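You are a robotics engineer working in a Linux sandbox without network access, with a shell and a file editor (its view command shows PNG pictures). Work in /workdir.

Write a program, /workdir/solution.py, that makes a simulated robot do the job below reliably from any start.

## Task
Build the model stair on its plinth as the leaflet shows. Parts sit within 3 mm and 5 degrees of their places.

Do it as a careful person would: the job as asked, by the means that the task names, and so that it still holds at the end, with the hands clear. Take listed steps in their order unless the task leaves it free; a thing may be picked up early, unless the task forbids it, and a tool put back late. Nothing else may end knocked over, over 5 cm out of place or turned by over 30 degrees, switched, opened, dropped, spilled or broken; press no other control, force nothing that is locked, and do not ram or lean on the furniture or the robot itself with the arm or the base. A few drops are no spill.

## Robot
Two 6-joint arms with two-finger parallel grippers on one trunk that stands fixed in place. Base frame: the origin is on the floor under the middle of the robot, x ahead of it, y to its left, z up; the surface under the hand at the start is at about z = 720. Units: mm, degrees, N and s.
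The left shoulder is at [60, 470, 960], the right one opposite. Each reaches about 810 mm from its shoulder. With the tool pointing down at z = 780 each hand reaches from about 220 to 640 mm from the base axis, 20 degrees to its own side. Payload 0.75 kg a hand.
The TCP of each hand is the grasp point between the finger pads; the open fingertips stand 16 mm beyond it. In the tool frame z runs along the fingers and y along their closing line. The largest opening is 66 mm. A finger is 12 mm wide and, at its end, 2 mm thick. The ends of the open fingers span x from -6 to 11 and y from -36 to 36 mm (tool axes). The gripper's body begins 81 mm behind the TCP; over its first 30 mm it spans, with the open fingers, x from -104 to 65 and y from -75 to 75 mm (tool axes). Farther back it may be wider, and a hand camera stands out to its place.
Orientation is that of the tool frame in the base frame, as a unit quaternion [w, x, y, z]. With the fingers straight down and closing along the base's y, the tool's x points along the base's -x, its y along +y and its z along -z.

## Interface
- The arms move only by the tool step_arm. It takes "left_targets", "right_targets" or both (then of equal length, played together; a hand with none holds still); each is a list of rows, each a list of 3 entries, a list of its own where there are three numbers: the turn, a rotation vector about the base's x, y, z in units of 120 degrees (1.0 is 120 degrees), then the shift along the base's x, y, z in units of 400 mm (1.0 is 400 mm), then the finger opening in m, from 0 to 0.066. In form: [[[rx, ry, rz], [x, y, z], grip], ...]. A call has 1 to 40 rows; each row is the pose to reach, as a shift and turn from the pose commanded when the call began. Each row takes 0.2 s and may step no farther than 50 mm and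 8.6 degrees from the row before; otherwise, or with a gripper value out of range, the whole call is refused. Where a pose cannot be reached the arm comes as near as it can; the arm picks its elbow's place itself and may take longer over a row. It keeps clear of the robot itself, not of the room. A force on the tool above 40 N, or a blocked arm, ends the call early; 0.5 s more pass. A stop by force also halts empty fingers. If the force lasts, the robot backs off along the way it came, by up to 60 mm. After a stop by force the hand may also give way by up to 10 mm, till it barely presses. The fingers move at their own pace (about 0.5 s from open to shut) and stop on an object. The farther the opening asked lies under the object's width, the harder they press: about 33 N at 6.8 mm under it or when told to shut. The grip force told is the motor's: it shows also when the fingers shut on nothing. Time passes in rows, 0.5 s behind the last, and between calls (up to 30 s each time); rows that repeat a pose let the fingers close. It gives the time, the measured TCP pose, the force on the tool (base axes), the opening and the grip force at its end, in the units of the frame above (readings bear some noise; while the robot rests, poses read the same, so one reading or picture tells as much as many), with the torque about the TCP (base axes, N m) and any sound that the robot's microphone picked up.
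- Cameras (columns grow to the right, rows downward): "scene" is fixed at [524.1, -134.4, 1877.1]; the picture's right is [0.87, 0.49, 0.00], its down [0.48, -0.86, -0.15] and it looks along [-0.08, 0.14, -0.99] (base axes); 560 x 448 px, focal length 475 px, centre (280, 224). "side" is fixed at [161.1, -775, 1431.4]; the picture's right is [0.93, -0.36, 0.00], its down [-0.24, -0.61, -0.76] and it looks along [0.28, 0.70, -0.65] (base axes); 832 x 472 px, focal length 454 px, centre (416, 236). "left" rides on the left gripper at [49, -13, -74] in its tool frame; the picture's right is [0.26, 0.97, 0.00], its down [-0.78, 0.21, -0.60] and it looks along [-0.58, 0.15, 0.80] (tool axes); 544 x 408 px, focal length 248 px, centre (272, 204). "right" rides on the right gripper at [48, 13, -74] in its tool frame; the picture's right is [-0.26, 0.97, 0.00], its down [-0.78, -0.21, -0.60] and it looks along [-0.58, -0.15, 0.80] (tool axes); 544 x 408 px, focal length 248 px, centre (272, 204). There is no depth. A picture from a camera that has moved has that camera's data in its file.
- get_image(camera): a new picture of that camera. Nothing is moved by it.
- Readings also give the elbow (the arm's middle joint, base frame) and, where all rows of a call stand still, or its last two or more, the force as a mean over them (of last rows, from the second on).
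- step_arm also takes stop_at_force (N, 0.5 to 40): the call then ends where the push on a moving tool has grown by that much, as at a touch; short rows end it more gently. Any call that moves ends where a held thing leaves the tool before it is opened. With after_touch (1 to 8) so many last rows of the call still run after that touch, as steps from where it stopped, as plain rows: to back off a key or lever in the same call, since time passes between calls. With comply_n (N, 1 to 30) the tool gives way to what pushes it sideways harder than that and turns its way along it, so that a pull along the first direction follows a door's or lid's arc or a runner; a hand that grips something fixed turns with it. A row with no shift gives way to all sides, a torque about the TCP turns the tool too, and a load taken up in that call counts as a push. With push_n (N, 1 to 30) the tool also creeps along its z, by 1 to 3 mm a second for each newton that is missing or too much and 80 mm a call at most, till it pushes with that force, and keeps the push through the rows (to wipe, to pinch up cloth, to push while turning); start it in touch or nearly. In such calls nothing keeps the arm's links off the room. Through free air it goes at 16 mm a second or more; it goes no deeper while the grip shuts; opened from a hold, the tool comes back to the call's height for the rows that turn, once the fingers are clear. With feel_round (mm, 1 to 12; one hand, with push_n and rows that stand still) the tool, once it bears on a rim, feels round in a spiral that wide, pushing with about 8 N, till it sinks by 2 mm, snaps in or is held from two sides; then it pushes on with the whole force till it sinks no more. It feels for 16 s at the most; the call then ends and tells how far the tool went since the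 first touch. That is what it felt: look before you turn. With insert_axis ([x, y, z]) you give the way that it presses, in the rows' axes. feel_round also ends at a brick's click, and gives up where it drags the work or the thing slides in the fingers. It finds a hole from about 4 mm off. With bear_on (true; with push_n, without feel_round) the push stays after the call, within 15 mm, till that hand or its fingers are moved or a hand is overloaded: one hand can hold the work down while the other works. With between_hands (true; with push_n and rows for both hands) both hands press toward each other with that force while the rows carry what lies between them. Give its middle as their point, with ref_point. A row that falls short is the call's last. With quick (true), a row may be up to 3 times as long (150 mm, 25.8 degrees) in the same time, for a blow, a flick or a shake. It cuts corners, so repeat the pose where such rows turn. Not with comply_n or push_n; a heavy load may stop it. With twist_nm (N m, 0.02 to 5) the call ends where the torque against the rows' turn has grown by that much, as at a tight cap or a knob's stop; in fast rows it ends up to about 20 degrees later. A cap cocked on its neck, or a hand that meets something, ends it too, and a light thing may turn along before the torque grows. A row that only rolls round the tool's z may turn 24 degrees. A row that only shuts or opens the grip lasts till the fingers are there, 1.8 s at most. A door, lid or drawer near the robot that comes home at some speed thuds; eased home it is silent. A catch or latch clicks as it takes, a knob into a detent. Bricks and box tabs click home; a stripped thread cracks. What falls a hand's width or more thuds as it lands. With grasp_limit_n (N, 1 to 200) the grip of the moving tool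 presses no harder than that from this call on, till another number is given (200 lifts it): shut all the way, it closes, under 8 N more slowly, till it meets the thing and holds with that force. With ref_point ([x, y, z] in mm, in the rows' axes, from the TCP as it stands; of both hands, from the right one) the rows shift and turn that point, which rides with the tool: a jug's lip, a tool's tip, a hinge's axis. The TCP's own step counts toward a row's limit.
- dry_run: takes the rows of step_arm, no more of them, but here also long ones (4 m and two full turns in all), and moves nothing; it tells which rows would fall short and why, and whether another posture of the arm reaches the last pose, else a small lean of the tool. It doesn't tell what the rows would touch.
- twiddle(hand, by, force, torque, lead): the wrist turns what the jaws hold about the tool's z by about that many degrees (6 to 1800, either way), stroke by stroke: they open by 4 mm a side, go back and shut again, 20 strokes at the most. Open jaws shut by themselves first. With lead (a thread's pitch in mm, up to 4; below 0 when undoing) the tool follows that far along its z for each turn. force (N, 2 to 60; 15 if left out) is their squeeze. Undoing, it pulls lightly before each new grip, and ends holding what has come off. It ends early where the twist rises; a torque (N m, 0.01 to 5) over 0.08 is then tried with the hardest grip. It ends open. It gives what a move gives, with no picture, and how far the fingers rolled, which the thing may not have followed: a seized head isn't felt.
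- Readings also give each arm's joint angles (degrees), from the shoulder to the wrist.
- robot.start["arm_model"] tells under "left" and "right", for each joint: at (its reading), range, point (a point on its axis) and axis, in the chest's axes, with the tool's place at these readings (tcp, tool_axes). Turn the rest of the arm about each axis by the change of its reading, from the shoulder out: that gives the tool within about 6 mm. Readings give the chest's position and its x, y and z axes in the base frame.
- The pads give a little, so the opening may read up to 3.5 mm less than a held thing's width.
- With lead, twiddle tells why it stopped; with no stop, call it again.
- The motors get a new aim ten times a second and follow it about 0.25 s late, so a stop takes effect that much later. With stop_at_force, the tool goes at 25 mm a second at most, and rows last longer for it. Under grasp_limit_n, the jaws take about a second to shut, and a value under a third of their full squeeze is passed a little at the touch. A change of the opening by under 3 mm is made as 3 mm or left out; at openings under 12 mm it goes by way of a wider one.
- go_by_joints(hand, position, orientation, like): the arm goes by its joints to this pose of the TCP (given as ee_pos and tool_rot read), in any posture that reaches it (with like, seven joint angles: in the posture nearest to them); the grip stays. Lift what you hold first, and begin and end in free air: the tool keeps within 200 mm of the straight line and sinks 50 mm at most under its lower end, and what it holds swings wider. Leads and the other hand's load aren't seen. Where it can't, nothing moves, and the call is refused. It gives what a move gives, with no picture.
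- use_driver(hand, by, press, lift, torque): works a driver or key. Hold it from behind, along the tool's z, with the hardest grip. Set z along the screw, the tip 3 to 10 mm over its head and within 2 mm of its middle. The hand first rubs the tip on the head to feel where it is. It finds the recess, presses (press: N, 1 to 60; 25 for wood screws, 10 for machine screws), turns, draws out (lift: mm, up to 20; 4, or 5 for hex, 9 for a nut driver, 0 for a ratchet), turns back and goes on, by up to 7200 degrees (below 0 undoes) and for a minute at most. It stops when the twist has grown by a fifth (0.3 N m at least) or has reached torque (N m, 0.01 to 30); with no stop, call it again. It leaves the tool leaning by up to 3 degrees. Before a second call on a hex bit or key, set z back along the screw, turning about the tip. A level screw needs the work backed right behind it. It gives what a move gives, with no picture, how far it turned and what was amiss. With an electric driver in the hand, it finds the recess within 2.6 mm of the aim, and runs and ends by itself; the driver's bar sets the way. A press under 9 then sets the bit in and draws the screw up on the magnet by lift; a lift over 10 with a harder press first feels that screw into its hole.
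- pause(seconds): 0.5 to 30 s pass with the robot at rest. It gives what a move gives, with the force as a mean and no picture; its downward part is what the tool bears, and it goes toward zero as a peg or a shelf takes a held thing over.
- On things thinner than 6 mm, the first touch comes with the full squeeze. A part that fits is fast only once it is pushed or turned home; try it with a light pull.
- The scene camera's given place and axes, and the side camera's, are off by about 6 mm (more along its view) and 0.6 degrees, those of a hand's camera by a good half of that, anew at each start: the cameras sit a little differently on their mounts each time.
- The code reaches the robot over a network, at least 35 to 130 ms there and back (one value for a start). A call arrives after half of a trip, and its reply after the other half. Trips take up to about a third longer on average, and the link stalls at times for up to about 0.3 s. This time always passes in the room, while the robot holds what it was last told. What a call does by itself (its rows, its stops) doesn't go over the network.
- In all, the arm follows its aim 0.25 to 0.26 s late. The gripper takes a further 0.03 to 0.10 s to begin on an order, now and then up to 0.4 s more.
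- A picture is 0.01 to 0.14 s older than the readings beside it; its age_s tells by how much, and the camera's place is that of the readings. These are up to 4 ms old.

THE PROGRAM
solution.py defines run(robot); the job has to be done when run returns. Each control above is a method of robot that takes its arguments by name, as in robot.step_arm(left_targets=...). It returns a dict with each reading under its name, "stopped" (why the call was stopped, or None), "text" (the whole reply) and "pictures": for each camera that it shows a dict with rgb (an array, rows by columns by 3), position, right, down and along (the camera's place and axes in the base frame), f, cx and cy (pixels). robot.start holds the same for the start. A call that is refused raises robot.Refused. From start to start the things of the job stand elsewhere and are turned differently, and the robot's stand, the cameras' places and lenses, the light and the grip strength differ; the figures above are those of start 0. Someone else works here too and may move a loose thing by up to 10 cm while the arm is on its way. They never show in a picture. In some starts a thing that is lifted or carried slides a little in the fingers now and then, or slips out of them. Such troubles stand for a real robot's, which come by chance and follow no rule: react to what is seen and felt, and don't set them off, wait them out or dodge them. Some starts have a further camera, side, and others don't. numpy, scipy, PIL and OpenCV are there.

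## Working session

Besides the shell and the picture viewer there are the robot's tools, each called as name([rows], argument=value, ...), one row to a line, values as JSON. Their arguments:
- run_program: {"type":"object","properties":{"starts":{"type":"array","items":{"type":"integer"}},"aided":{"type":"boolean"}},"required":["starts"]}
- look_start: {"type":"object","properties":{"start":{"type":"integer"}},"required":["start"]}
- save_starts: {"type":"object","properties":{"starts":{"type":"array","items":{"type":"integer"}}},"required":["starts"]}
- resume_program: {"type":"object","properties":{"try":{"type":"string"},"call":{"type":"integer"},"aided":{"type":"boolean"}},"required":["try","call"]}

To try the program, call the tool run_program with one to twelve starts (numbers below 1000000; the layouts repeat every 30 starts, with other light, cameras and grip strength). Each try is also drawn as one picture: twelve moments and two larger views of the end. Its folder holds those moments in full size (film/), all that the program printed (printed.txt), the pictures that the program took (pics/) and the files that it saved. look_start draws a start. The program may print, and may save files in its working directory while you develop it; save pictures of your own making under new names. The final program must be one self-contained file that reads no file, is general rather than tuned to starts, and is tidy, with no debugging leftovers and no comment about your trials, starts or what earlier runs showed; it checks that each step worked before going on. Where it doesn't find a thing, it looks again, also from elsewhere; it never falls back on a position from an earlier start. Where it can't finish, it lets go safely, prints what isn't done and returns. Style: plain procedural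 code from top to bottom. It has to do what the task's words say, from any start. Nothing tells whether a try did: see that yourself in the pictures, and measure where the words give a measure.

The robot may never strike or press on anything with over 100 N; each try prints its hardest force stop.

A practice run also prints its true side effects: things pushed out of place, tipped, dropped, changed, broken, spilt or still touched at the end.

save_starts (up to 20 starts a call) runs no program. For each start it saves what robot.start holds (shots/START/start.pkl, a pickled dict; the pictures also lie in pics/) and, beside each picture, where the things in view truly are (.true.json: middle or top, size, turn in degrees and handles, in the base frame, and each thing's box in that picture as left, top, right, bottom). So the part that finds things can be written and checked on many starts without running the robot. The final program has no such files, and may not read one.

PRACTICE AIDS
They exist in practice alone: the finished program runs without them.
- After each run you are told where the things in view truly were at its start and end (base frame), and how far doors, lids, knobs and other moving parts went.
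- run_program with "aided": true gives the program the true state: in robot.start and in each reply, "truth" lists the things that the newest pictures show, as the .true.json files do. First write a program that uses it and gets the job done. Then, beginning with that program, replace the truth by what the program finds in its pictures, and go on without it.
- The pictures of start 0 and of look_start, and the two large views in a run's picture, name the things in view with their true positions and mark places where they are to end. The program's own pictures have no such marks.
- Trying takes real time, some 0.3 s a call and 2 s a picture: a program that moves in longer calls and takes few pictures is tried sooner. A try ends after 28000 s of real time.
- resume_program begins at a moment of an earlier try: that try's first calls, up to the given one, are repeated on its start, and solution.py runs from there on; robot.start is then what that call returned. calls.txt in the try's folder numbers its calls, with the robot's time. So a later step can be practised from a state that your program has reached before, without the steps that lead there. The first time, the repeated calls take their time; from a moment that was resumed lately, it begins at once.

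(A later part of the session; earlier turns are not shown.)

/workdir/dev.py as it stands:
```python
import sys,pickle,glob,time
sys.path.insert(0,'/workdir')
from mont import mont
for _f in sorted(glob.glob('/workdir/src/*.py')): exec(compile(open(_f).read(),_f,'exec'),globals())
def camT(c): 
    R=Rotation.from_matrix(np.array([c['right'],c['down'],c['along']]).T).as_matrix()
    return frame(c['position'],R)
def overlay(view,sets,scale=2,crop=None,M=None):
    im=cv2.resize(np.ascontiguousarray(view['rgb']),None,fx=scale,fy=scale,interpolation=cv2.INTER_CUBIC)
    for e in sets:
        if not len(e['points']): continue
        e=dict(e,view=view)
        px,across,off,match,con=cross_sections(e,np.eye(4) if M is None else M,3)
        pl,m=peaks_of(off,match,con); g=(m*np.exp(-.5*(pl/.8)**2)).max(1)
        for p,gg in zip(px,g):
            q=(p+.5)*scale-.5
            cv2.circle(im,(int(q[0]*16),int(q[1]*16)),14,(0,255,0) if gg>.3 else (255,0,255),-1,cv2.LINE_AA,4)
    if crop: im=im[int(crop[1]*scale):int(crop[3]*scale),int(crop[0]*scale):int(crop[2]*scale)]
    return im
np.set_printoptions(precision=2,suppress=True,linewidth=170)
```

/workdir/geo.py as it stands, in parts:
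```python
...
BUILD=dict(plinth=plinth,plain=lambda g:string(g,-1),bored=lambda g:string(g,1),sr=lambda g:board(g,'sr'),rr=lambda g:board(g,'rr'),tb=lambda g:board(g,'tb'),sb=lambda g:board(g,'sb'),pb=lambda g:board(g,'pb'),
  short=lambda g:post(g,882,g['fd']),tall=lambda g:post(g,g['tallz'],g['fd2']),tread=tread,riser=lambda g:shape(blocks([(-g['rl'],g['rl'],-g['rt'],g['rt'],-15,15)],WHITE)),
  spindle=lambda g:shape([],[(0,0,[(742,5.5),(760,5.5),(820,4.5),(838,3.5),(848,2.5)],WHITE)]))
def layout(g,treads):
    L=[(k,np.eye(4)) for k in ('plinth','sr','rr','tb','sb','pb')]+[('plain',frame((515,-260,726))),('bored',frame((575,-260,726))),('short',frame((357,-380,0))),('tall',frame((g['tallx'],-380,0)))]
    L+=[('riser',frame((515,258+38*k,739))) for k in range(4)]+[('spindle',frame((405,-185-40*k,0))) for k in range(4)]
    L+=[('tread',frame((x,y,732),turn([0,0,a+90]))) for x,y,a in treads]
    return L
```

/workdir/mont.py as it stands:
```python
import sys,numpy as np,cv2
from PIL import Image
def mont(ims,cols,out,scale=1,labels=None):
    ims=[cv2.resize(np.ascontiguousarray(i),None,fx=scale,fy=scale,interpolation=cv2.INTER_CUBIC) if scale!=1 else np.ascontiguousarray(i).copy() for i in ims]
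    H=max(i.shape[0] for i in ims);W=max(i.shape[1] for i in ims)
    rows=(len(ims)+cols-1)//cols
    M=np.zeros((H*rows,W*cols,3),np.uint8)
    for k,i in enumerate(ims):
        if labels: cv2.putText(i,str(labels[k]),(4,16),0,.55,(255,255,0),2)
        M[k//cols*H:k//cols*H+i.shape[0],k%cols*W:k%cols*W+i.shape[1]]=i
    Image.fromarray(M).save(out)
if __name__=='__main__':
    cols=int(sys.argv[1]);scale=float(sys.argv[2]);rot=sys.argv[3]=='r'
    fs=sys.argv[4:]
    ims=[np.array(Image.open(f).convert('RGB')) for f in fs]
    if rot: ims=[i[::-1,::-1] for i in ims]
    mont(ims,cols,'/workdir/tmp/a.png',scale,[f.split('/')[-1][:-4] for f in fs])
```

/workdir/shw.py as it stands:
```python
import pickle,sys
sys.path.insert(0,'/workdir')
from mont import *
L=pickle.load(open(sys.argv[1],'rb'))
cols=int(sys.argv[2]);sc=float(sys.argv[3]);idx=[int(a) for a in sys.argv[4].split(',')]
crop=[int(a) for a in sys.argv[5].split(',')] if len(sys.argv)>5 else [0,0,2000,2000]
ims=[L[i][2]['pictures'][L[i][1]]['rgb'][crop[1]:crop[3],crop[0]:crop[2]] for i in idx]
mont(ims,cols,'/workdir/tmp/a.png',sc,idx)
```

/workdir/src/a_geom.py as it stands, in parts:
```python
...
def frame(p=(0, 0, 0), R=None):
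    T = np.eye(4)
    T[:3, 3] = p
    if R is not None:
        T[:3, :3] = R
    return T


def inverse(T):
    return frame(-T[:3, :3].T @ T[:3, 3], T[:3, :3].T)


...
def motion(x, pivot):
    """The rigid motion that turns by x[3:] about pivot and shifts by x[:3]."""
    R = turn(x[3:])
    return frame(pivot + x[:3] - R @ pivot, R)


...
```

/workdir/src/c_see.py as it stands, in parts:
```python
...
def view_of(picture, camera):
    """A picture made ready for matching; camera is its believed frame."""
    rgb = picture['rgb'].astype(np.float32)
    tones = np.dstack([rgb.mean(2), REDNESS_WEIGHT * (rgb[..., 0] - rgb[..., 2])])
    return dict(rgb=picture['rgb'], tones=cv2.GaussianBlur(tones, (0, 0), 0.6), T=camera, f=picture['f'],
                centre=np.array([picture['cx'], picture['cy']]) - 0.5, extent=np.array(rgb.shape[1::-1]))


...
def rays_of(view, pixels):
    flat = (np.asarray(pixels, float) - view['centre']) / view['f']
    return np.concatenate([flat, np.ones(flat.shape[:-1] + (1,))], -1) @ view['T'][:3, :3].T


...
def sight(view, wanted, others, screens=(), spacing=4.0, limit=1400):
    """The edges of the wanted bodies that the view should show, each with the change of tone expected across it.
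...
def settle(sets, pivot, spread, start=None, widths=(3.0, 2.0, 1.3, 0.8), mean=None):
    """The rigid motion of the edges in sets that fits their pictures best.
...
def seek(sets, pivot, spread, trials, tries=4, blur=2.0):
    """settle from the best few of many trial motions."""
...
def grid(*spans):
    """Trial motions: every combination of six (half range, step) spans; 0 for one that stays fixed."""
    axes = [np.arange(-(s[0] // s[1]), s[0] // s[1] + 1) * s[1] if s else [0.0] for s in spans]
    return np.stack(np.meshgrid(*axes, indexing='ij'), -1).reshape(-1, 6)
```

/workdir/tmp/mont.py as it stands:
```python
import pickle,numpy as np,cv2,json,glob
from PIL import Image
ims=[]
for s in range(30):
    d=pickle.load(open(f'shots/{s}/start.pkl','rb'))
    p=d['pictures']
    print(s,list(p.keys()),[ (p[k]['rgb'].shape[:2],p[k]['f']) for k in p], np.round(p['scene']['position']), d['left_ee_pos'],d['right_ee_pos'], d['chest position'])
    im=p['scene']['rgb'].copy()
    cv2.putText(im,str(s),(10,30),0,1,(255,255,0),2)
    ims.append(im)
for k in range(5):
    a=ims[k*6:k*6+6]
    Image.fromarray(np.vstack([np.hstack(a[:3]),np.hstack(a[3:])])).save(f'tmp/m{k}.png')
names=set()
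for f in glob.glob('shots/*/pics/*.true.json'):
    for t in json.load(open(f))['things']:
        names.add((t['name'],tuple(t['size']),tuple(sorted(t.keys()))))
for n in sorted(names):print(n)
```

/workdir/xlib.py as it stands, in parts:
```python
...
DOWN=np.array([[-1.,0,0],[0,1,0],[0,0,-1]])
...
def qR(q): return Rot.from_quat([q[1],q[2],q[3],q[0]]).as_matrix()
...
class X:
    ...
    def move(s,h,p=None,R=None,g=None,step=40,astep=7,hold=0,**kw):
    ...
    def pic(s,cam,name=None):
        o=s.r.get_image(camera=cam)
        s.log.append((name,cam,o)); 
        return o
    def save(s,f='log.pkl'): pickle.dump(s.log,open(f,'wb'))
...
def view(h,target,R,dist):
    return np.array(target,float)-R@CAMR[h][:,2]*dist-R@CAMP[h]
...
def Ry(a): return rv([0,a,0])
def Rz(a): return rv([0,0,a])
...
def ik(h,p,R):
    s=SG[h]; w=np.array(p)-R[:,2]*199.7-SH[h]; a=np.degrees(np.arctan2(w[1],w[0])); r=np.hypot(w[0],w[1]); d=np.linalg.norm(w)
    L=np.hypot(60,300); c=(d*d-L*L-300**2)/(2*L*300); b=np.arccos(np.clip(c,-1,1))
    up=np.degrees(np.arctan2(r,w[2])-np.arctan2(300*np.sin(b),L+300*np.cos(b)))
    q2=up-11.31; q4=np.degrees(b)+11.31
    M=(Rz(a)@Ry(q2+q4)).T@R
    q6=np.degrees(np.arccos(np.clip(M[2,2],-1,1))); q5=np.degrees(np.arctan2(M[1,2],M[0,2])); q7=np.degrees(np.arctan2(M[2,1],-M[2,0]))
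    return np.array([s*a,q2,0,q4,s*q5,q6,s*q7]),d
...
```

```bash
cd /workdir; python3 - <<'E'
import pickle
L=pickle.load(open('runs/007_start29/log.pkl','rb'))
print(len(L),[ (i,L[i][0],L[i][1]) for i in range(82,len(L))])
print(L[0][2]['reading']['text'])
print([L[i][2]['reading']['left_width'] for i in range(6)],[L[i][2]['reading']['right_width'] for i in range(6,12)])
E
python3 shw.py runs/007_start29/log.pkl 3 1 0,2,4,6,8,10; cp tmp/a.png tmp/b.png; python3 shw.py runs/007_start29/log.pkl 3 1 84,86,88,90,92
```

```text
96 [(82, 'cal', 'right'), (83, 'cal', 'right'), (84, 'other', 'right'), (85, 'self', 'left'), (86, 'other', 'right'), (87, 'self', 'left'), (88, 'other', 'right'), (89, 'self', 'left'), (90, 'other', 'right'), (91, 'self', 'left'), (92, 'other', 'right'), (93, 'self', 'left'), (94, 'other', 'right'), (95, 'self', 'left')]
clock: 8.5
left_ee_pos: [393.9, 558.5, 802.6]
left_tool_rot: [-0.004, 0.001, 1.0, -0.006]
left_ft_force: [-6.7, -2.8, 3.6]
left_mean force: [-7.43, -2.47, 3.47]
left_torque: [-0.01, 0.3, -0.1]
left_width: 66.0
left_finger_force: 0.1
left_joint angles: [-15.2, 17.9, 0.0, 120.6, 0.9, 42.2, -16.0]
left_elbow: [203.9, 509.0, 1227.2]
right_ee_pos: [299.3, -300.1, 1031.5]
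right_tool_rot: [-0.004, 0.001, 1.0, 0.0]
right_ft_force: [5.7, 4.5, 3.1]
right_mean force: [7.01, 4.96, 2.77]
right_torque: [-0.27, 0.2, -0.02]
right_width: 66.0
right_finger_force: 0.0
right_joint angles: [35.2, -11.8, 0.0, 108.4, 0.3, 83.9, 35.2]
right_elbow: [58.0, -472.2, 1266.1]
left joints allow a turn about the tool's z of: [160.0, -190.0]
chest position: [-0.1, 0.0, 960.0]
chest axes: [[1.0, 0.0, 0.0], [0.0, 1.0, 0.0], [0.0, 0.0, 1.0]]
[66.0, 50.0, 30.0, 14.0, 0.0, 66.0] [66.0, 50.0, 30.0, 14.0, 0.0, 66.0]
```

View /workdir/tmp/b.png

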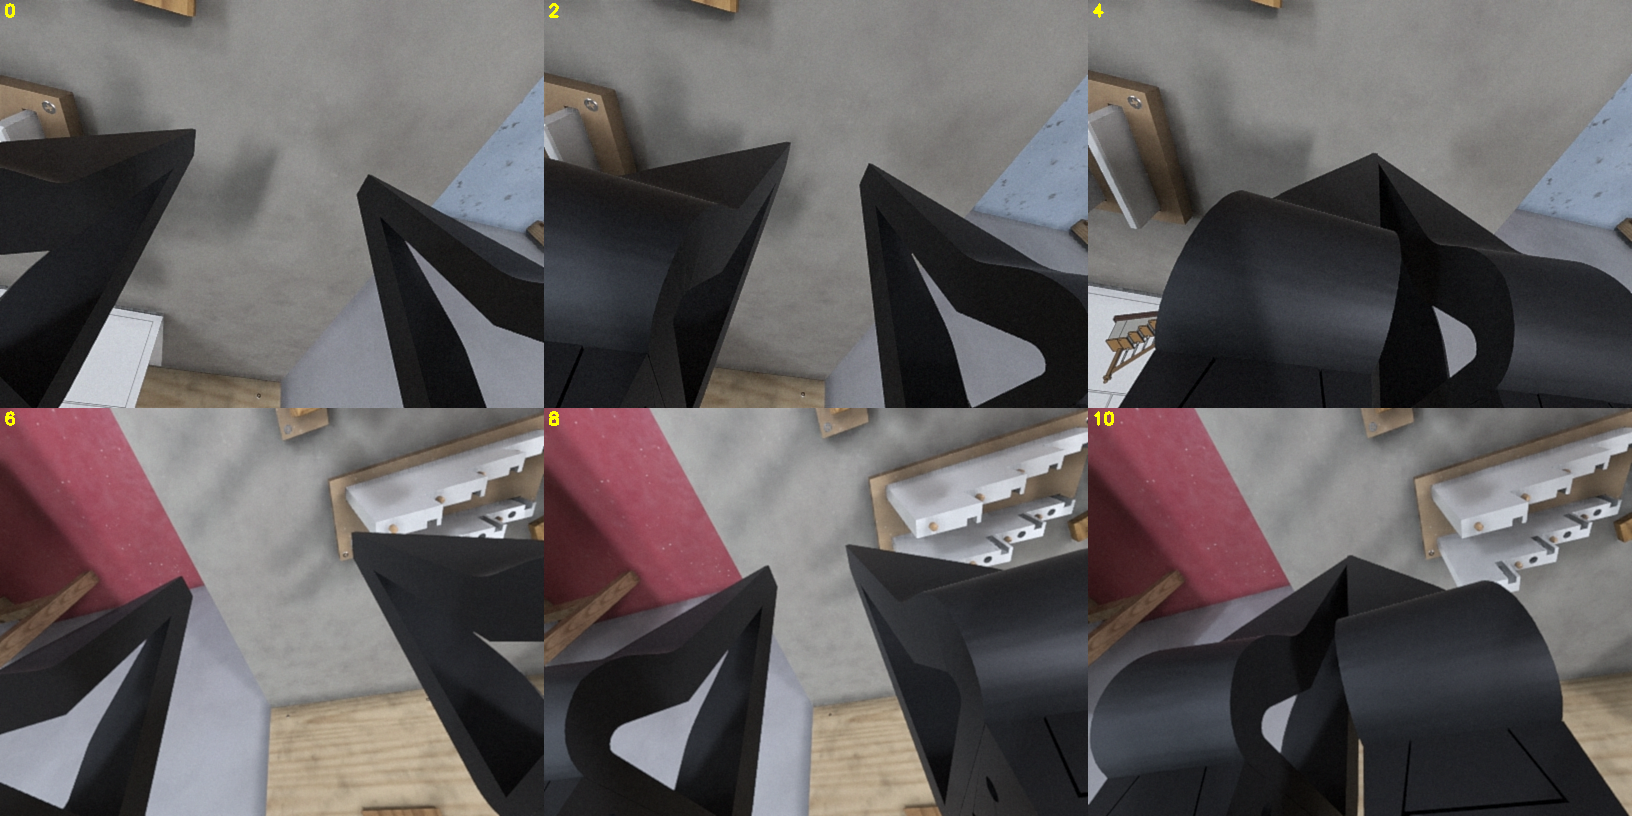

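View /workdir/tmp/a.png

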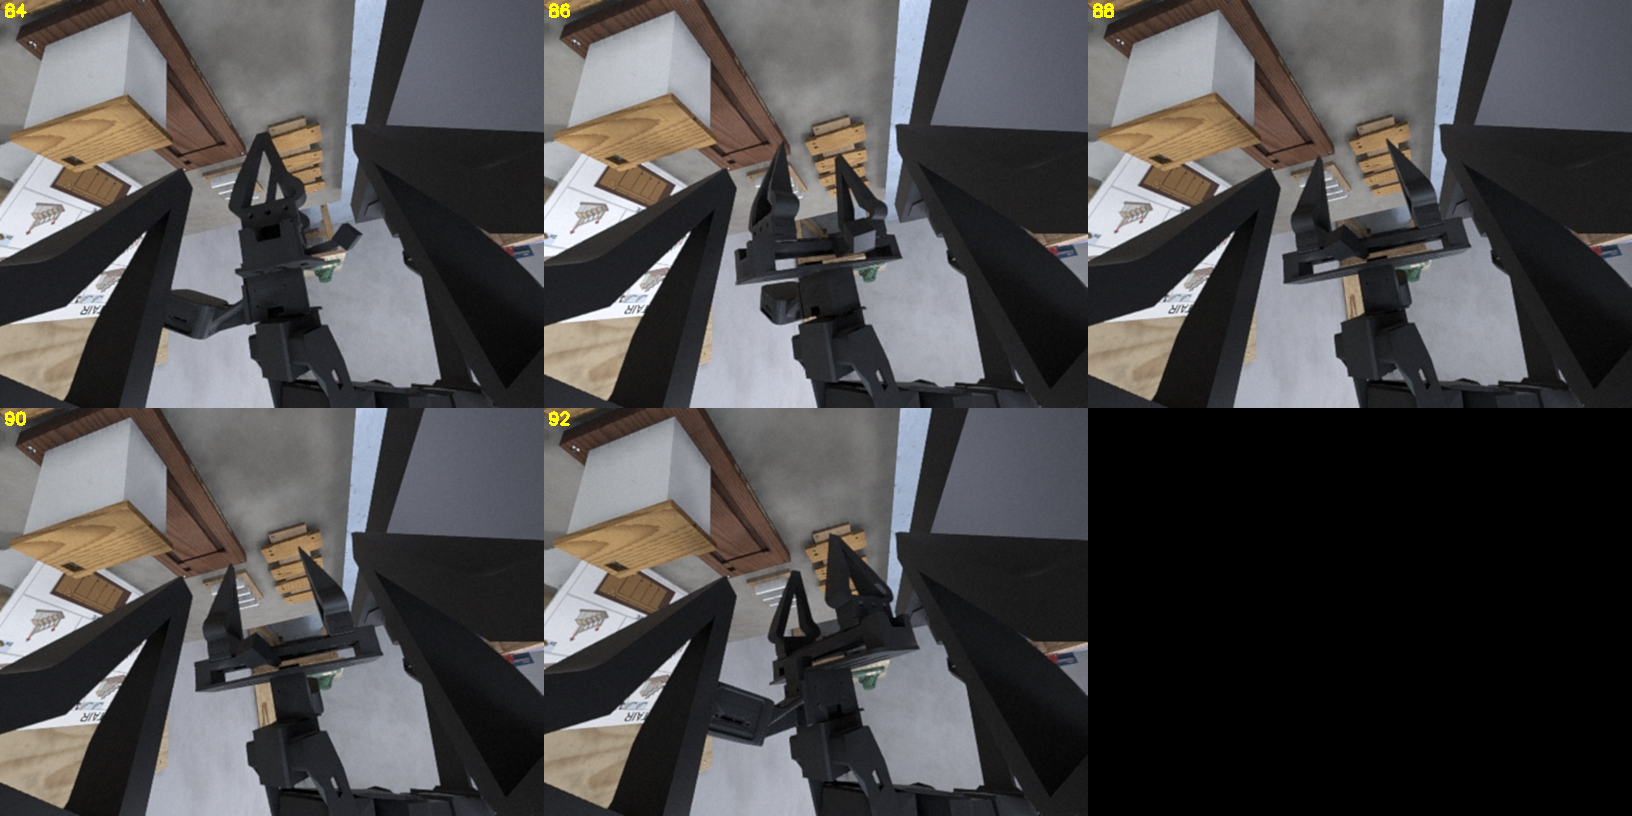

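```bash
cd /workdir; python3 mont.py 2 1.6 n shots/0/pics/000_scene.png shots/0/pics/000_right.png; python3 - <<'E'
from dev import *
S=pickle.load(open('shots/0/start.pkl','rb'))
p=S['pictures']['side'];v=view_of(p,camT(p));r=rays_of(v,[[404,411]])[0];o=v['T'][:3,3];print(o+r*(730-o[2])/r[2])
print(S.keys())
E
```

```text
[ 280.07 -419.93  730.  ]
dict_keys(['stopped', 'text', 'clock', 'left_ee_pos', 'left_tool_rot', 'left_ft_force', 'left_torque', 'left_width', 'left_finger_force', 'left_joint angles', 'left_elbow', 'right_ee_pos', 'right_tool_rot', 'right_ft_force', 'right_torque', 'right_width', 'right_finger_force', 'right_joint angles', 'right_elbow', 'chest position', 'chest axes', 'pictures', 'arm_model'])
```

View /workdir/tmp/a.png

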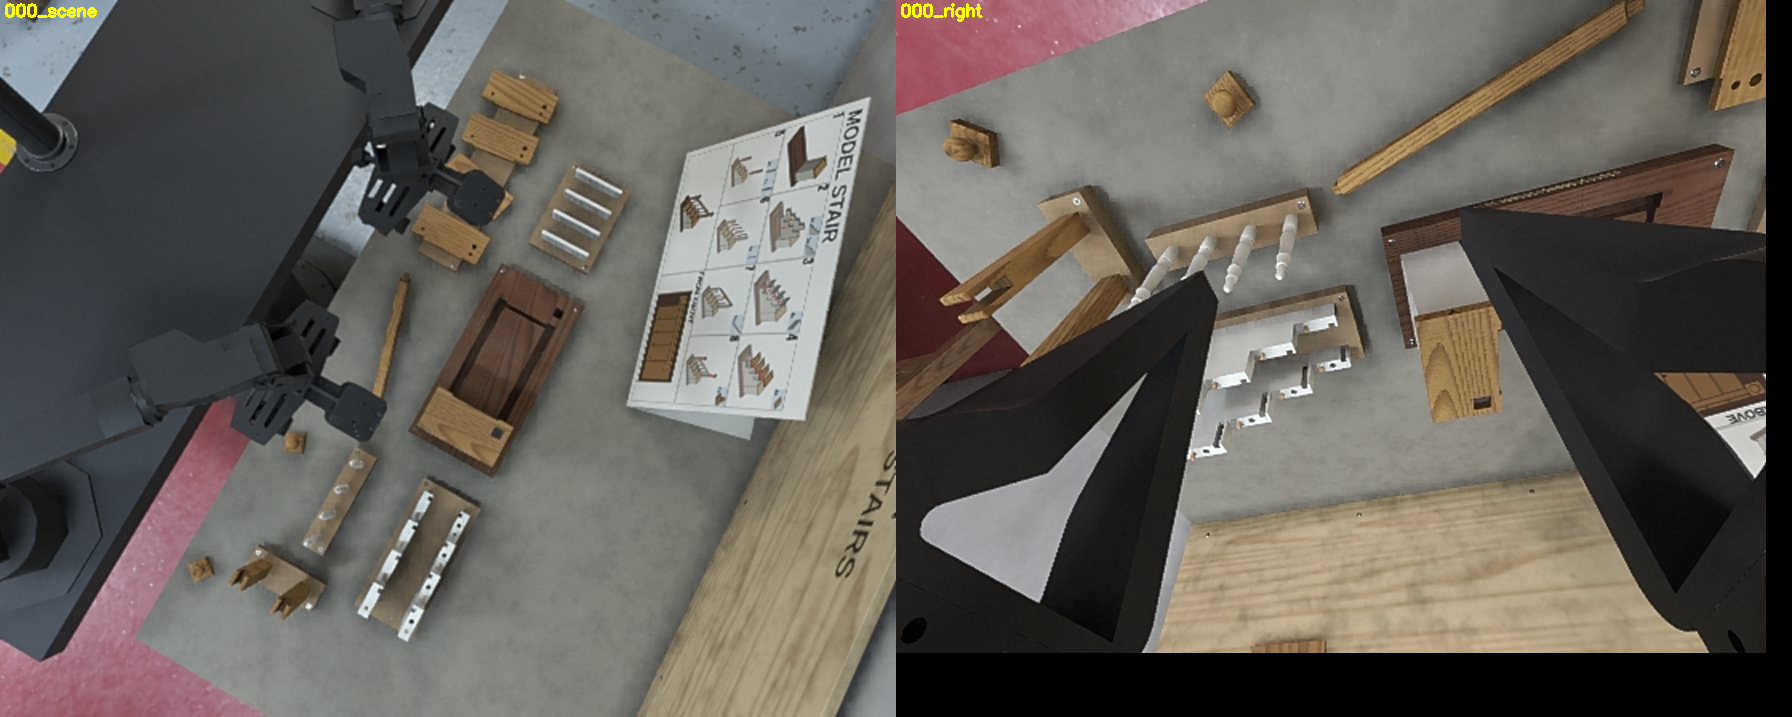

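```bash
cd /workdir; cat > solution.py <<'E'
import sys,os,time
sys.path.insert(0,'/workdir')
from xlib import *
def run(robot):
    x=X(robot); x.f=open('x.txt','w')
    def ok(h,p,R):
        q,d=ik(h,p,R)
        return not(d>594 or q[5]>122 or q[5]<12 or abs(q[6])>165 or abs(q[4])>120 or q[1]>66)
    def go(h,p,R,name=None,**k):
        if not ok(h,p,R): print('SKIP',name,np.round(p),ik(h,p,R)); return
        x.move(h,p,R,hold=2,**k)
        if name: x.pic(h,name)
    go('left',[300,330,1000],DOWN)
    for t,ds in (([280,-420,730],(150,)),([305,-190,730],(150,)),([392,-135,728],(200,)),([325,95,728],(140,)),([357,-18,728],(170,260))):
        for d in ds:
            for az,a in ((0,0),(0,15),(50,10),(-50,10)):
                R=Rz(az)@Ry(-a)@DOWN
                p=view('right',t,R,d)
                if t[1]<-100 and t[1]>-300 and p[2]<850: p=view('right',t,R,d+ (850-p[2])*1.0) if t[0]>380 else p
                p0,R0=x.cmd['right']; go('right',[p0[0],p0[1],930],R0); go('right',[p[0],p[1],930],R)
                go('right',p,R,'loose')
    p0,R0=x.cmd['right']; go('right',[p0[0],p0[1],950],R0)
    # spindles from the side
    for az,a in ((-10,25),(20,25),(-40,25)):
        R=Rz(az)@Ry(-a)@DOWN
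        go('right',view('right',[405,-225,805],R,165),R,'spindle')
    go('right',[300,-200,1000],DOWN)
    for g in (40,):
      for yaw in (-20,25,70,115,-65,-110,-155):
        go('left',[400,90,930],Rz(yaw)@DOWN,g=g)
        for a,tz,d in ((52,960,180),(45,1040,260)):
            R=Rz(70)@Ry(-a)@DOWN
            go('right',view('right',[400,90,tz],R,d),R,'other')
    go('right',[300,-300,1000],DOWN)
    go('left',[350,100,950],DOWN,g=66)
    R=Rz(-40)@Ry(-30)@DOWN; p=np.array([520,120,830.])
    go('left',p+[0,0,100],R); go('left',p,R,'fine')
    for ax in range(3):
        for d in [.3]*24+[-.3]*30:
            p=p+np.eye(3)[ax]*d; x.move('left',p,R,hold=1); x.pic('left','fine%d'%ax)
    x.save()
E
```

```text
(no output)
```

run_program(starts=[0])

```text
start 0: the program ran to its end; ended at 392 s after 451 calls; force stops 0; side effects: none; picture: runs/008_start0/film.png
truly, at the start (base frame, mm): plain string middle [515.0, -260.0, 790.0], turned -90.0 degrees; bored string middle [575.0, -260.0, 790.0], turned -90.0 degrees; riser middle [515.0, 372.0, 739.0], turned -90.0 degrees; tread middle [340.0, 444.0, 732.0], turned -86.0 degrees; spindle middle [405.0, -185.0, 786.0], turned -90.0 degrees; riser middle [515.0, 334.0, 739.0], turned -90.0 degrees; tread middle [345.0, 366.0, 732.0], turned -84.0 degrees; spindle middle [405.0, -225.0, 786.0], turned -90.0 degrees; riser middle [515.0, 296.0, 739.0], turned -90.0 degrees; tread middle [350.0, 278.0, 732.0], turned -103.0 degrees; spindle middle [405.0, -265.0, 786.0], turned -90.0 degrees; riser middle [515.0, 258.0, 739.0], turned -90.0 degrees; tread middle [352.0, 190.0, 732.0], turned -90.0 degrees; spindle middle [405.0, -305.0, 786.0], turned -90.0 degrees; handrail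 middle [357.0, -18.0, 728.0], turned -74.0 degrees; short newel post middle [357.0, -380.0, 804.0], turned -90.0 degrees
truly, at the end (base frame, mm): plain string middle [515.0, -260.0, 790.0], turned -90.0 degrees; bored string middle [575.0, -260.0, 790.0], turned -90.0 degrees; riser middle [515.0, 372.0, 739.0], turned -90.0 degrees; tread middle [340.0, 444.0, 732.0], turned -86.0 degrees; spindle middle [405.0, -185.0, 786.0], turned -90.0 degrees; riser middle [515.0, 334.0, 739.0], turned -90.0 degrees; tread middle [345.0, 366.0, 732.0], turned -84.0 degrees; spindle middle [405.0, -225.0, 786.0], turned -90.0 degrees; riser middle [515.0, 296.0, 739.0], turned -90.0 degrees; tread middle [350.0, 278.0, 732.0], turned -103.0 degrees; spindle middle [405.0, -265.0, 786.0], turned -90.0 degrees; riser middle [515.0, 258.0, 739.0], turned -90.0 degrees; tread middle [352.0, 190.0, 732.0], turned -90.0 degrees; spindle middle [405.0, -305.0, 786.0], turned -90.0 degrees; handrail middle [357.0, -18.0, 728.0], turned -74.0 degrees; short newel post middle [357.0, -380.0, 804.0], turned -90.0 degrees
SKIP loose [ 230. -410.  764.] (array([  26.61578195,    5.03565673,    0.        ,  166.00705482,
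       -123.98866531,    8.03888366,  150.07989816]), np.float64(132.8397095119996))
SKIP loose [ 243. -449.  769.] (array([ -2.13905643,   4.25981577,   0.        , 160.55071436,
        41.45966834,  11.9503624 , -92.55089278]), np.float64(160.80587831062053))
SKIP None [292. 103. 930.] (array([ 67.97482036,  63.33790804,   0.        ,  11.31      ,
         0.        , 105.35209196,  67.97482036]), np.float64(640.9823164487457))
SKIP loose [292. 103. 766.] (array([67.97482036, 78.16165299,  0.        , 11.31      ,  0.        ,
       90.52834701, 67.97482036]), np.float64(618.1364978708182))
SKIP None [283. 103. 930.] (array([ 73.3457194 ,  63.45447982,   0.        ,  11.31      ,
       -14.60691598, 100.50163657,  70.07289474]), np.float64(619.875218885869))
SKIP loose [283. 103. 756.] (array([ 73.3457194 ,  70.65893084,   0.        ,  29.65943656,
       -14.82235044,  75.75957856,  76.5168696 ]), np.float64(598.1899436565423))
SKIP None [306. 130. 930.] (array([ 70.36886101,  64.6299586 ,   0.        ,  11.31      ,
        -9.11332562, 108.92972167, 117.77394872]), np.float64(686.042230945473))
SKIP loose [306. 130. 760.] (array([ 70.36886101,  79.00651178,   0.        ,  11.31      ,
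        -8.64618171,  94.72359166, 120.03546544]), np.float64(665.4997117177392))
SKIP None [328.  36. 930.] (array([ 65.28471649,  62.83333128,   0.        ,  11.31      ,
        -9.61262277, 109.90286726, 112.32531445]), np.float64(609.9806379755391))
SKIP None [328.  36. 930.] (array([ 65.28471649,  62.83333128,   0.        ,  11.31      ,
        -9.61262277, 109.90286726, 112.32531445]), np.float64(609.9806379755391))
SKIP None [297.  94. 930.] (array([ 70.03303497,  63.83651783,   0.        ,  11.31      ,
        -9.18606471, 109.66135827, 117.30010887]), np.float64(650.1553804781136))
SKIP loose [297.  94. 842.] (array([ 70.03303497,  71.54473702,   0.        ,  11.31      ,
        -8.84254671, 102.0480256 , 118.55468129]), np.float64(633.3487250419053))
```

```bash
cd /workdir; python3 - <<'E'
import pickle
L=pickle.load(open('runs/008_start0/log.pkl','rb'))
import itertools
k=0
for n,g in itertools.groupby(L,key=lambda l:l[0]):
    g=list(g);print(n,k,k+len(g)-1);k+=len(g)
E
python3 shw.py runs/008_start0/log.pkl 5 1.2 0,1,2,3,4,5,6,7,8,9,10,11,12,13,14 130,50,430,330
```

```text
loose 0 17
spindle 18 20
other 21 34
fine 35 35
fine0 36 89
fine1 90 143
fine2 144 197
```

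View /workdir/tmp/a.png

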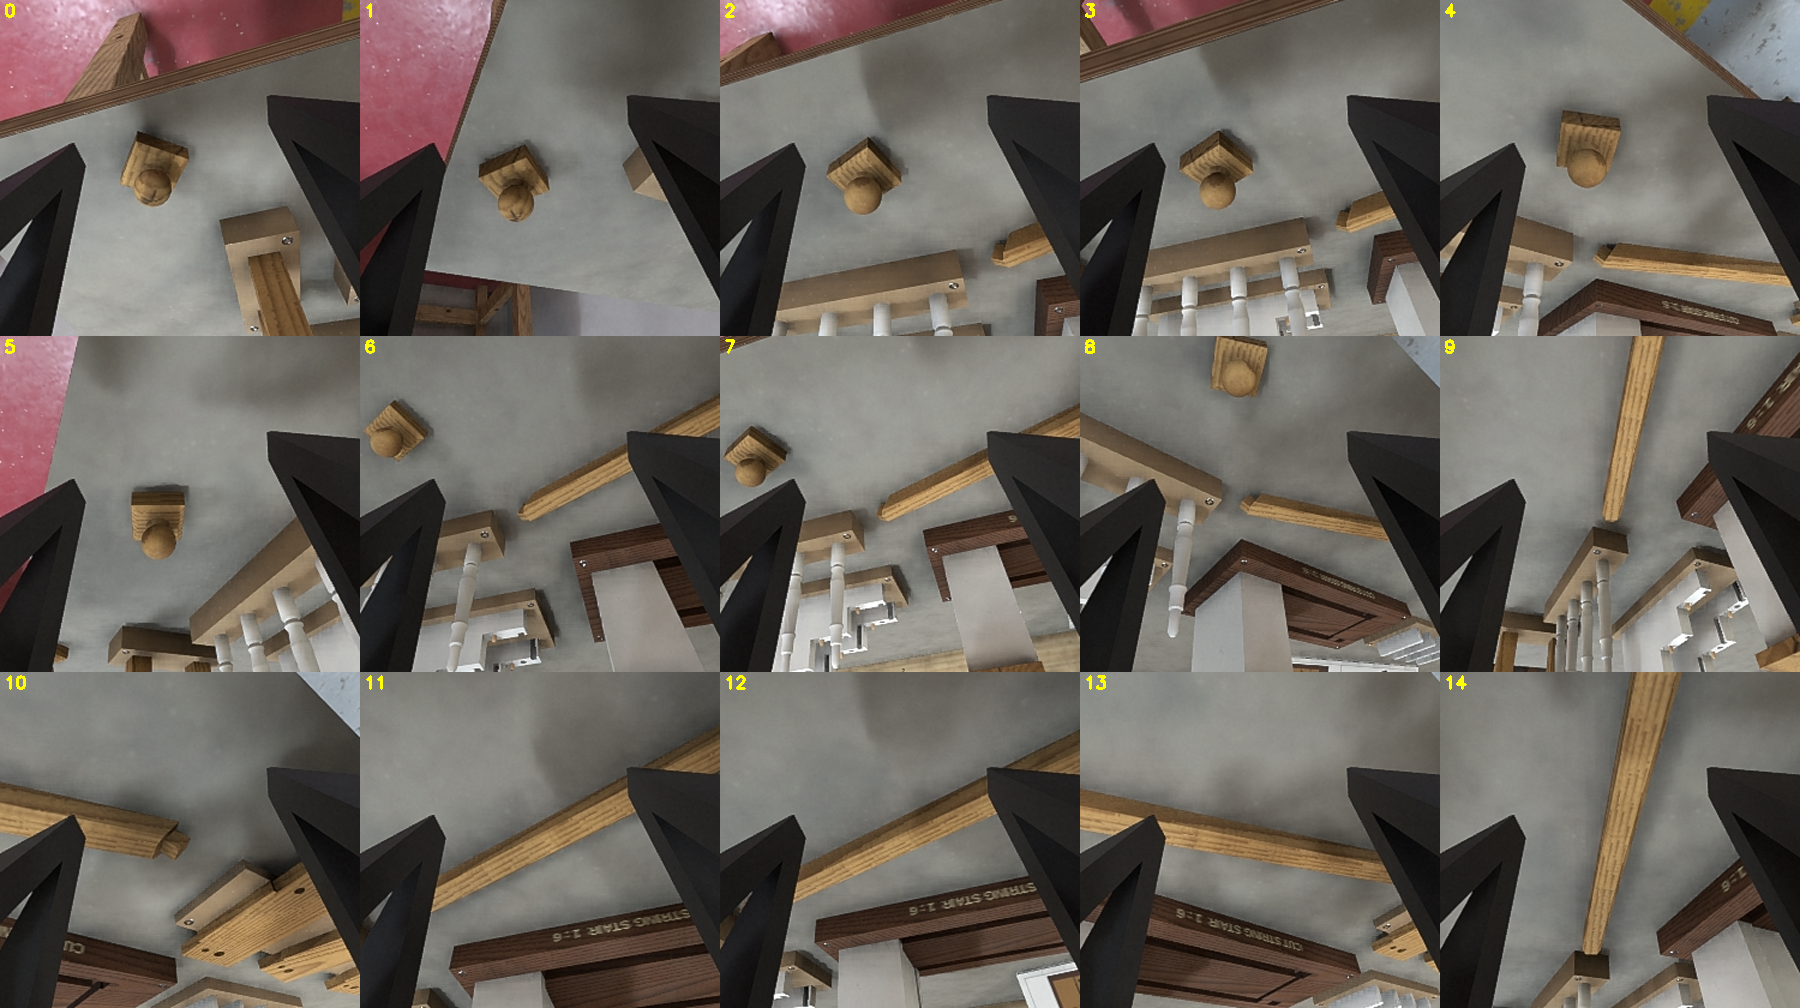

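```bash
cd /workdir; python3 - <<'E'
from dev import *
L=pickle.load(open('runs/008_start0/log.pkl','rb'))
ims=[(255*(L[i][2]['pictures']['right']['rgb'][60:408,140:420][::-1,::-1]/255.)**.55).astype(np.uint8) for i in (21,23,25,27,29,33,22,24,26,28)]
mont(ims,5,'tmp/a.png',1.4,[21,23,25,27,29,33,22,24,26,28])
E
```

```text
(no output)
```

View /workdir/tmp/a.png

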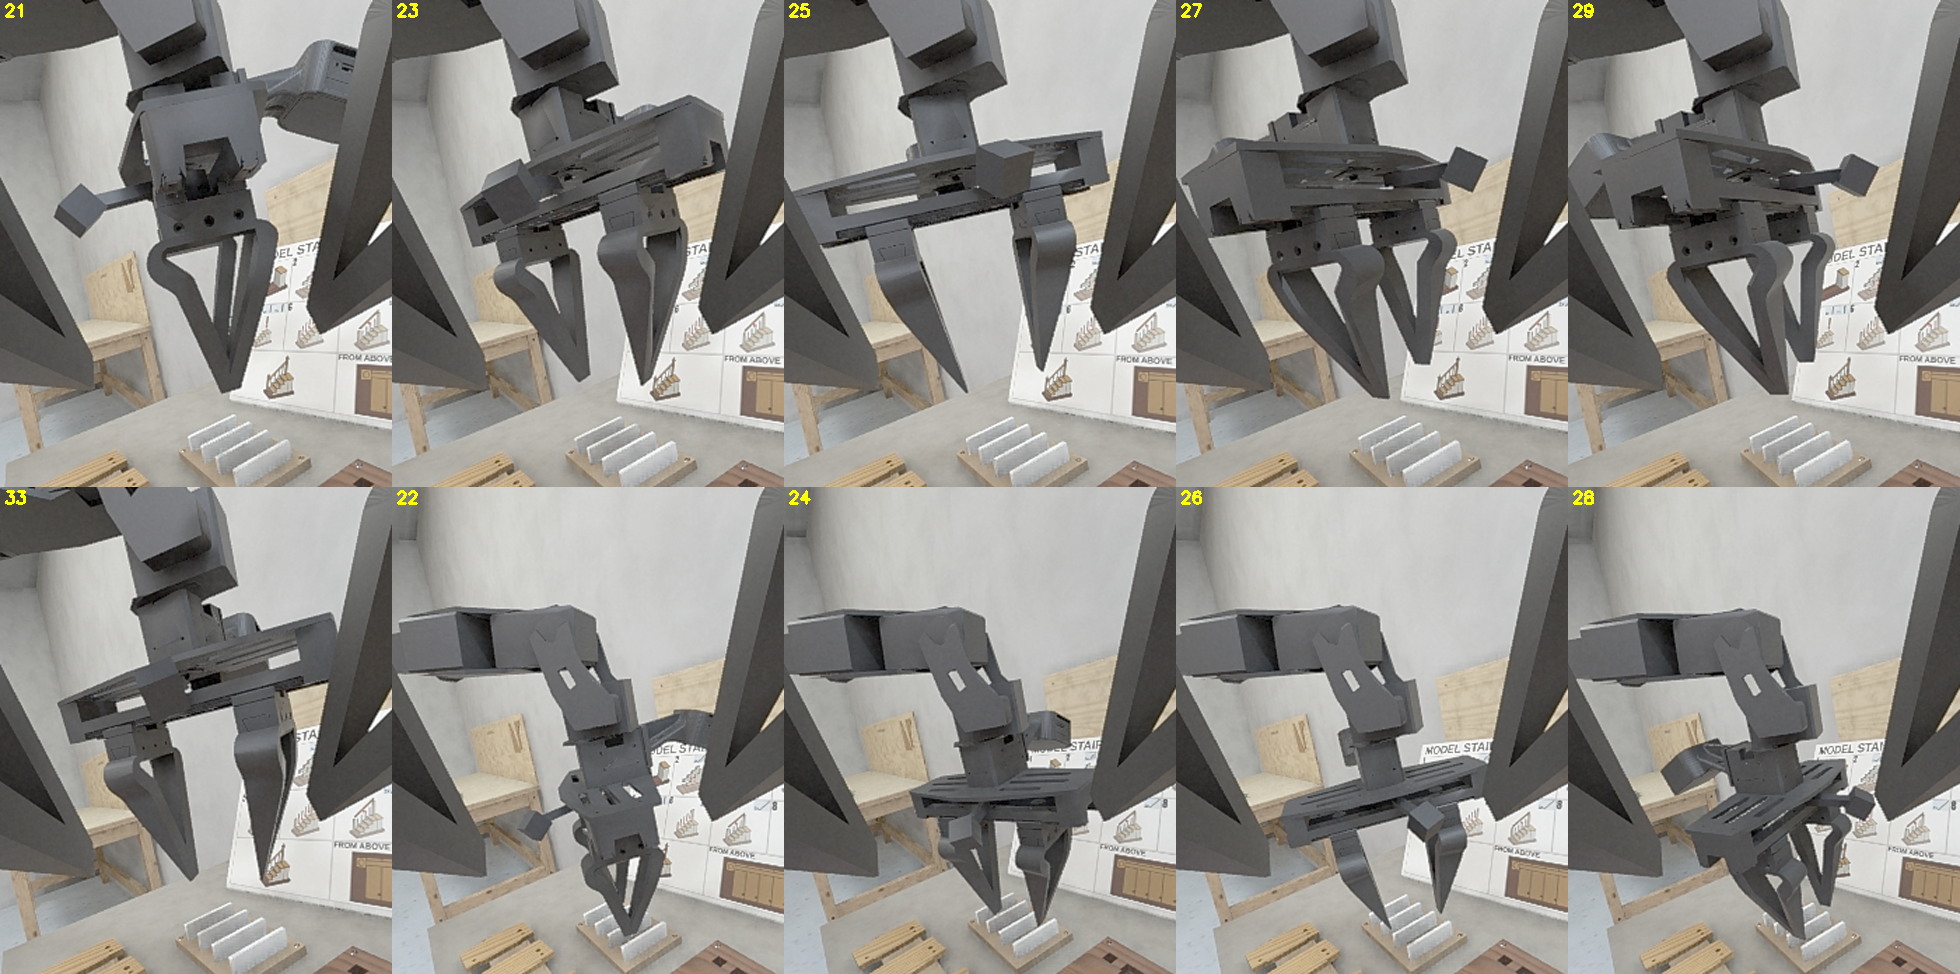

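```bash
cd /workdir; cat ba.py; python3 - <<'E'
import pickle
d=pickle.load(open('tmp/ba2.pkl','rb'))
print(type(d),len(d)); g=d[0] if not isinstance(d,dict) else d['g']
print({k:round(float(v),2) for k,v in g.items()})
E
```

```text
from geo import *
from scipy.spatial import cKDTree
def sub(e,k): return {a:(b[k] if a!='view' else b) for a,b in e.items()}
def ba(views,g,lay,BUILD,free,widths,poses=None,psig=4.0):
    """views: list of dict(view,mask,T0); lay(g,view)->[(kind,T,key)]; poses: key->(x6, sigma6) extra pose variables"""
    g=dict(g); g00=dict(g); poses=poses or {}
    pk=list(poses)
    for width in widths:
        S={k:f(g) for k,f in BUILD.items()}
        SP={n:{k:f(dict(g,**{n:g[n]+.2})) for k,f in BUILD.items() if n in DEP[k]} for n in free}
        nG=len(free)+6*len(pk)+3; rows=[]
        for V in views:
            v=V['view']; L=lay(g,V)
            def P(T,key): return T if key not in poses else motion(poses[key][0],T[:3,3])@T
            B=[(S[k],P(T,key)) for k,T,key in L]
            e=sight(v,B,[],spacing=3,limit=3000)
            px=project(v,e['points'])[0].round().astype(int); e=sub(e,~V['mask'][px[:,1],px[:,0]]); V['e']=e
            _,across,off,match,con=cross_sections(e,np.eye(4),np.ceil(2.5*width+1))
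            J=slopes_of(v,e['points'],across,v['T'][:3,3]); JG=np.zeros((len(J),nG))
            for a,n in enumerate(free):
                L2=lay(dict(g,**{n:g[n]+.2}),V)
                for b,(k,T,key) in enumerate(L2):
                    m=e['owner']==b
                    if not m.any() or (k not in SP[n] and np.allclose(T,L[b][1])): continue
                    q,t,_,_=outline(SP[n].get(k,S[k]),P(T,key),v['T'][:3,3])
                    dd,ii=cKDTree(q).query(e['points'][m],6); ii=np.minimum(ii,len(q)-1)
                    d=q[ii]-e['points'][m][:,None]; tt=e['tangents'][m][:,None]
                    d=d-(d*tt).sum(2)[...,None]*tt
                    cost=np.linalg.norm(d,axis=2)+5*(1-np.abs((t[ii]*tt).sum(2))); j=cost.argmin(1); r=np.arange(len(j))
                    JG[m,a]=np.where(cost[r,j]<.5,(d[r,j]*J[m,:3]).sum(1)/.2,0)
            for b,(k,T,key) in enumerate(L):
                if key in poses:
                    m=e['owner']==b; a=len(free)+6*pk.index(key)
                    JG[m,a:a+6]=slopes_of(v,e['points'][m],across[m],B[b][1][:3,3])
            pp=project(v,e['points'])[0]-v['centre']; JG[:,-3]=(pp*across).sum(1)/v['f']; JG[:,-2:]=across
            rows.append((J,JG,*peaks_of(off,match,con)))
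        dx=np.zeros((len(views),6)); dg=np.zeros(nG)
        for it in range(5):
            H=np.zeros((nG+6*len(views),)*2); r=np.zeros(len(H)); sc=[]
            for i,(J,JG,pl,m) in enumerate(rows):
                near=m*np.exp(-.5*((pl-(J@dx[i]+JG@dg)[:,None])/width)**2); w=near.sum(1); aim=(near*pl).sum(1)/(w+1e-9); w=w/(w+.3)/(2*width)**2
                A=np.c_[JG,J]; ix=np.r_[np.arange(nG),nG+6*i+np.arange(6)]
                H[np.ix_(ix,ix)]+=A.T@(A*w[:,None]); r[ix]+=A.T@(w*aim); sc.append(near.max(1).mean() if len(near) else 0)
                pr=1/np.array([8,8,8,4,4,4.])**2; jx=nG+6*i+np.arange(6); H[jx,jx]+=pr; r[jx]+=pr*gap(views[i]['view']['T'],views[i]['T0'])
            for a,n in enumerate(free): H[a,a]+=1/psig**2+1/(1.5*width)**2; r[a]+=(g00[n]-g[n])/psig**2
            for a,k in enumerate(pk):
                jx=len(free)+6*a+np.arange(6); H[jx,jx]+=1/poses[k][1]**2; r[jx]-=poses[k][0]/poses[k][1]**2
            jx=np.arange(nG-3,nG); H[jx,jx]+=INTR
            x=np.linalg.solve(H,r); dg=x[:nG]; dx=x[nG:].reshape(-1,6)
        for a,n in enumerate(free): g[n]=round(g[n]+dg[a],2)
        for a,k in enumerate(pk): poses[k][0][:]+=dg[len(free)+6*a:][:6]
        for V,d in zip(views,dx): V['view']['T']=inverse(motion(d,V['view']['T'][:3,3]))@V['view']['T']
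        for V in views: V['view']['f']+=dg[-3]; V['view']['centre']=V['view']['centre']+dg[-2:]
        print(width,np.mean(sc).round(3),np.min(sc).round(2),views[0]['view']['f'],views[0]['view']['centre'],flush=True)
    sd=np.sqrt(np.diag(np.linalg.inv(H)))
    print(' '.join(f'{n}={g[n]:.1f}({s:.1f})' for n,s in zip(free,sd)))
    return g
class Spy(dict):
    def __getitem__(s,k): s.used.add(k); return dict.__getitem__(s,k)
DEP={}
def deps(g,BUILD):
    for k,f in BUILD.items():
        s=Spy(g); s.used=set(); f(s); DEP[k]=s.used
def masks(L):
    M={}
    for c in ('left','right'):
        ims=[o['pictures'][c]['rgb'].max(2) for n,cc,o in L if cc==c]
        if ims: M[c]=cv2.dilate((np.percentile(ims,85,axis=0)<70).astype(np.uint8),np.ones((7,7)))>0
    return M
INTR=1.0
<class 'tuple'> 3
{'c': 515.43, 'tl': 57.16, 'tw': 25.99, 'rl': 39.76, 'rt': 2.61, 'sw': 7.28, 'pw': 9.73, 'px0': 443.23, 'px1': 587.16, 'py0': -107.99, 'py1': 187.09, 'pz': 741.59, 'gx': 42.02, 'gw': 7.08, 'gy1': 137.32, 'gy0': -39.03, 'gz': 732.0, 'cy0': 127.66, 'cy1': 134.38, 'my': 158.06, 'mw': 7.11, 'wx': 49.51, 'wy0': -95.33, 'wy1': -39.06, 'wi': 34.39, 'wd': -42.1, 'lx': 57.16, 'ly0': -99.12, 'ly1': -39.64, 'lt': -42.06, 'ltx': 34.99, 'lz': 861.65, 'lz0': 854.3, 'lmy': -56.14, 's1': 31.78, 'sl0': 3.03, 'sl1': 9.16, 'sld': 4.88, 'bore': 19.69, 'br': 3.0, 'dw': 33.17, 'dr': 2.41, 'dh': 7.43, 'srx0': 496.96, 'srx1': 593.04, 'sry0': -364.17, 'sry1': -155.96, 'srz': 735.32, 'rrx0': 463.17, 'rrx1': 567.45, 'rry0': 239.24, 'rry1': 391.17, 'rrz': 731.74, 'tbx0': 318.02, 'tbx1': 386.12, 'tby0': 144.12, 'tby1': 488.11, 'tbz': 727.75, 'sbx0': 386.93, 'sbx1': 423.21, 'sby0': -325.26, 'sby1': -165.08, 'sbz': 743.53, 'pbx0': 332.08, 'pbx1': 447.97, 'pby0': -402.02, 'pby1': -357.77, 'pbz': 741.47, 'tallx':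 423.04, 'tallz': 897.71, 'fw': 4.39, 'fd': 41.85, 'fd2': 32.75, 'tt': -23.94, 'ttx': 34.22, 'thy': -13.28, 'thx': 42.01, 'thr': 2.66, 'tsy': 0.27, 'tsr': 3.89}
```

```bash
cd /workdir; cat > tmp/fine.py <<'E'
import sys;sys.path.insert(0,'/workdir')
from geo import *
import xlib
g=pickle.load(open('tmp/ba2.pkl','rb'))[0]
S={k:f(g) for k,f in BUILD.items()}
B=[(S[k],T) for k,T in layout(g,[(340,444,-86),(345,366,-84),(350,278,-103),(352,190,-90)])]
L=pickle.load(open('runs/008_start0/log.pkl','rb'))
from ba import sub
out=[];C=None
for i in range(35,198):
    o=L[i][2];p=o['pictures']['left'];T0=camT(p);rd=o['reading'];tool=frame(rd['left_ee_pos'],xlib.qR(rd['left_tool_rot']))
    v=view_of(p,T0 if C is None else C@T0);piv=v['T'][:3,3]-30*v['T'][:3,2]
    mask=cv2.dilate((p['rgb'].max(2)<45).astype(np.uint8),np.ones((5,5)))>0
    if C is None:
        e=sight(v,B,[]);x,cov,m=seek([e],piv,np.diag([8,8,8,4,4,4])**2,grid(0,0,0,(6,.7),(6,.7),(6,1)));v['T']=inverse(motion(x,piv))@v['T'];M0=inverse(tool)@T0
    for k in range(2):
        e=sight(v,B,[]);x,cov,m=settle([e],piv,np.diag([8,8,8,4,4,4])**2.,widths=(2,1.3,.8));v['T']=inverse(motion(x,piv))@v['T']
    C=v['T']@inverse(T0);Tt=v['T']@inverse(M0)
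    out.append((o['cmd']['left'],tool,Tt,np.array(rd['left_joint angles']),m.mean(),rd['left_ft_force']))
pickle.dump(out,open('tmp/fine.pkl','wb'))
E
OMP_NUM_THREADS=1 python3 tmp/fine.py; python3 - <<'E'
import pickle,numpy as np,sys
sys.path.insert(0,'/workdir')
import xlib
from dev import *
out=pickle.load(open('/workdir/tmp/fine.pkl','rb'))
J=[0,1,3,4,5,6]
c0=out[0][0][0]
import cv2
W=np.full((1000,1700,3),255,np.uint8)
def plot(row,ys,col,sc,H=110):
    for k in range(len(ys)-1): cv2.line(W,(20+10*k,int(row*H+H/2-ys[k]*sc)),(30+10*k,int(row*H+H/2-ys[k+1]*sc)),col,1,cv2.LINE_AA)
cm=np.array([o[0][0] for o in out]);rd=np.array([o[1][:3,3] for o in out]);tr=np.array([o[2][:3,3] for o in out])
for a in range(3):
    plot(a,cm[:,a]-cm[0,a]-2,(0,0,0),9);plot(a,rd[:,a]-rd[0,a]-2,(255,0,0),9);plot(a,tr[:,a]-tr[0,a]-2,(0,0,255),9)
qc=np.array([xlib.ik('left',*o[0])[0][J] for o in out]);qr=np.array([xlib.ik('left',o[1][:3,3],o[1][:3,:3])[0][J] for o in out]);qt=np.array([xlib.ik('left',o[2][:3,3],o[2][:3,:3])[0][J] for o in out])
for a in range(6):
    sc=[60,30,18,40,40,40][a]
    plot(3+a,qc[:,a]-qc[:,a].mean(),(0,0,0),sc);plot(3+a,qr[:,a]-qc[:,a].mean(),(255,0,0),sc);plot(3+a,qt[:,a]-qt[:,a].mean()+qr[:,a].mean()-qc[:,a].mean(),(0,0,255),sc)
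from PIL import Image;Image.fromarray(W).save('/workdir/tmp/a.png')
print(qc[0],np.mean([o[4] for o in out]))
E
```

```text
[36.7  36.41 86.47  3.61 27.21 -6.08] 0.571526422557403
```

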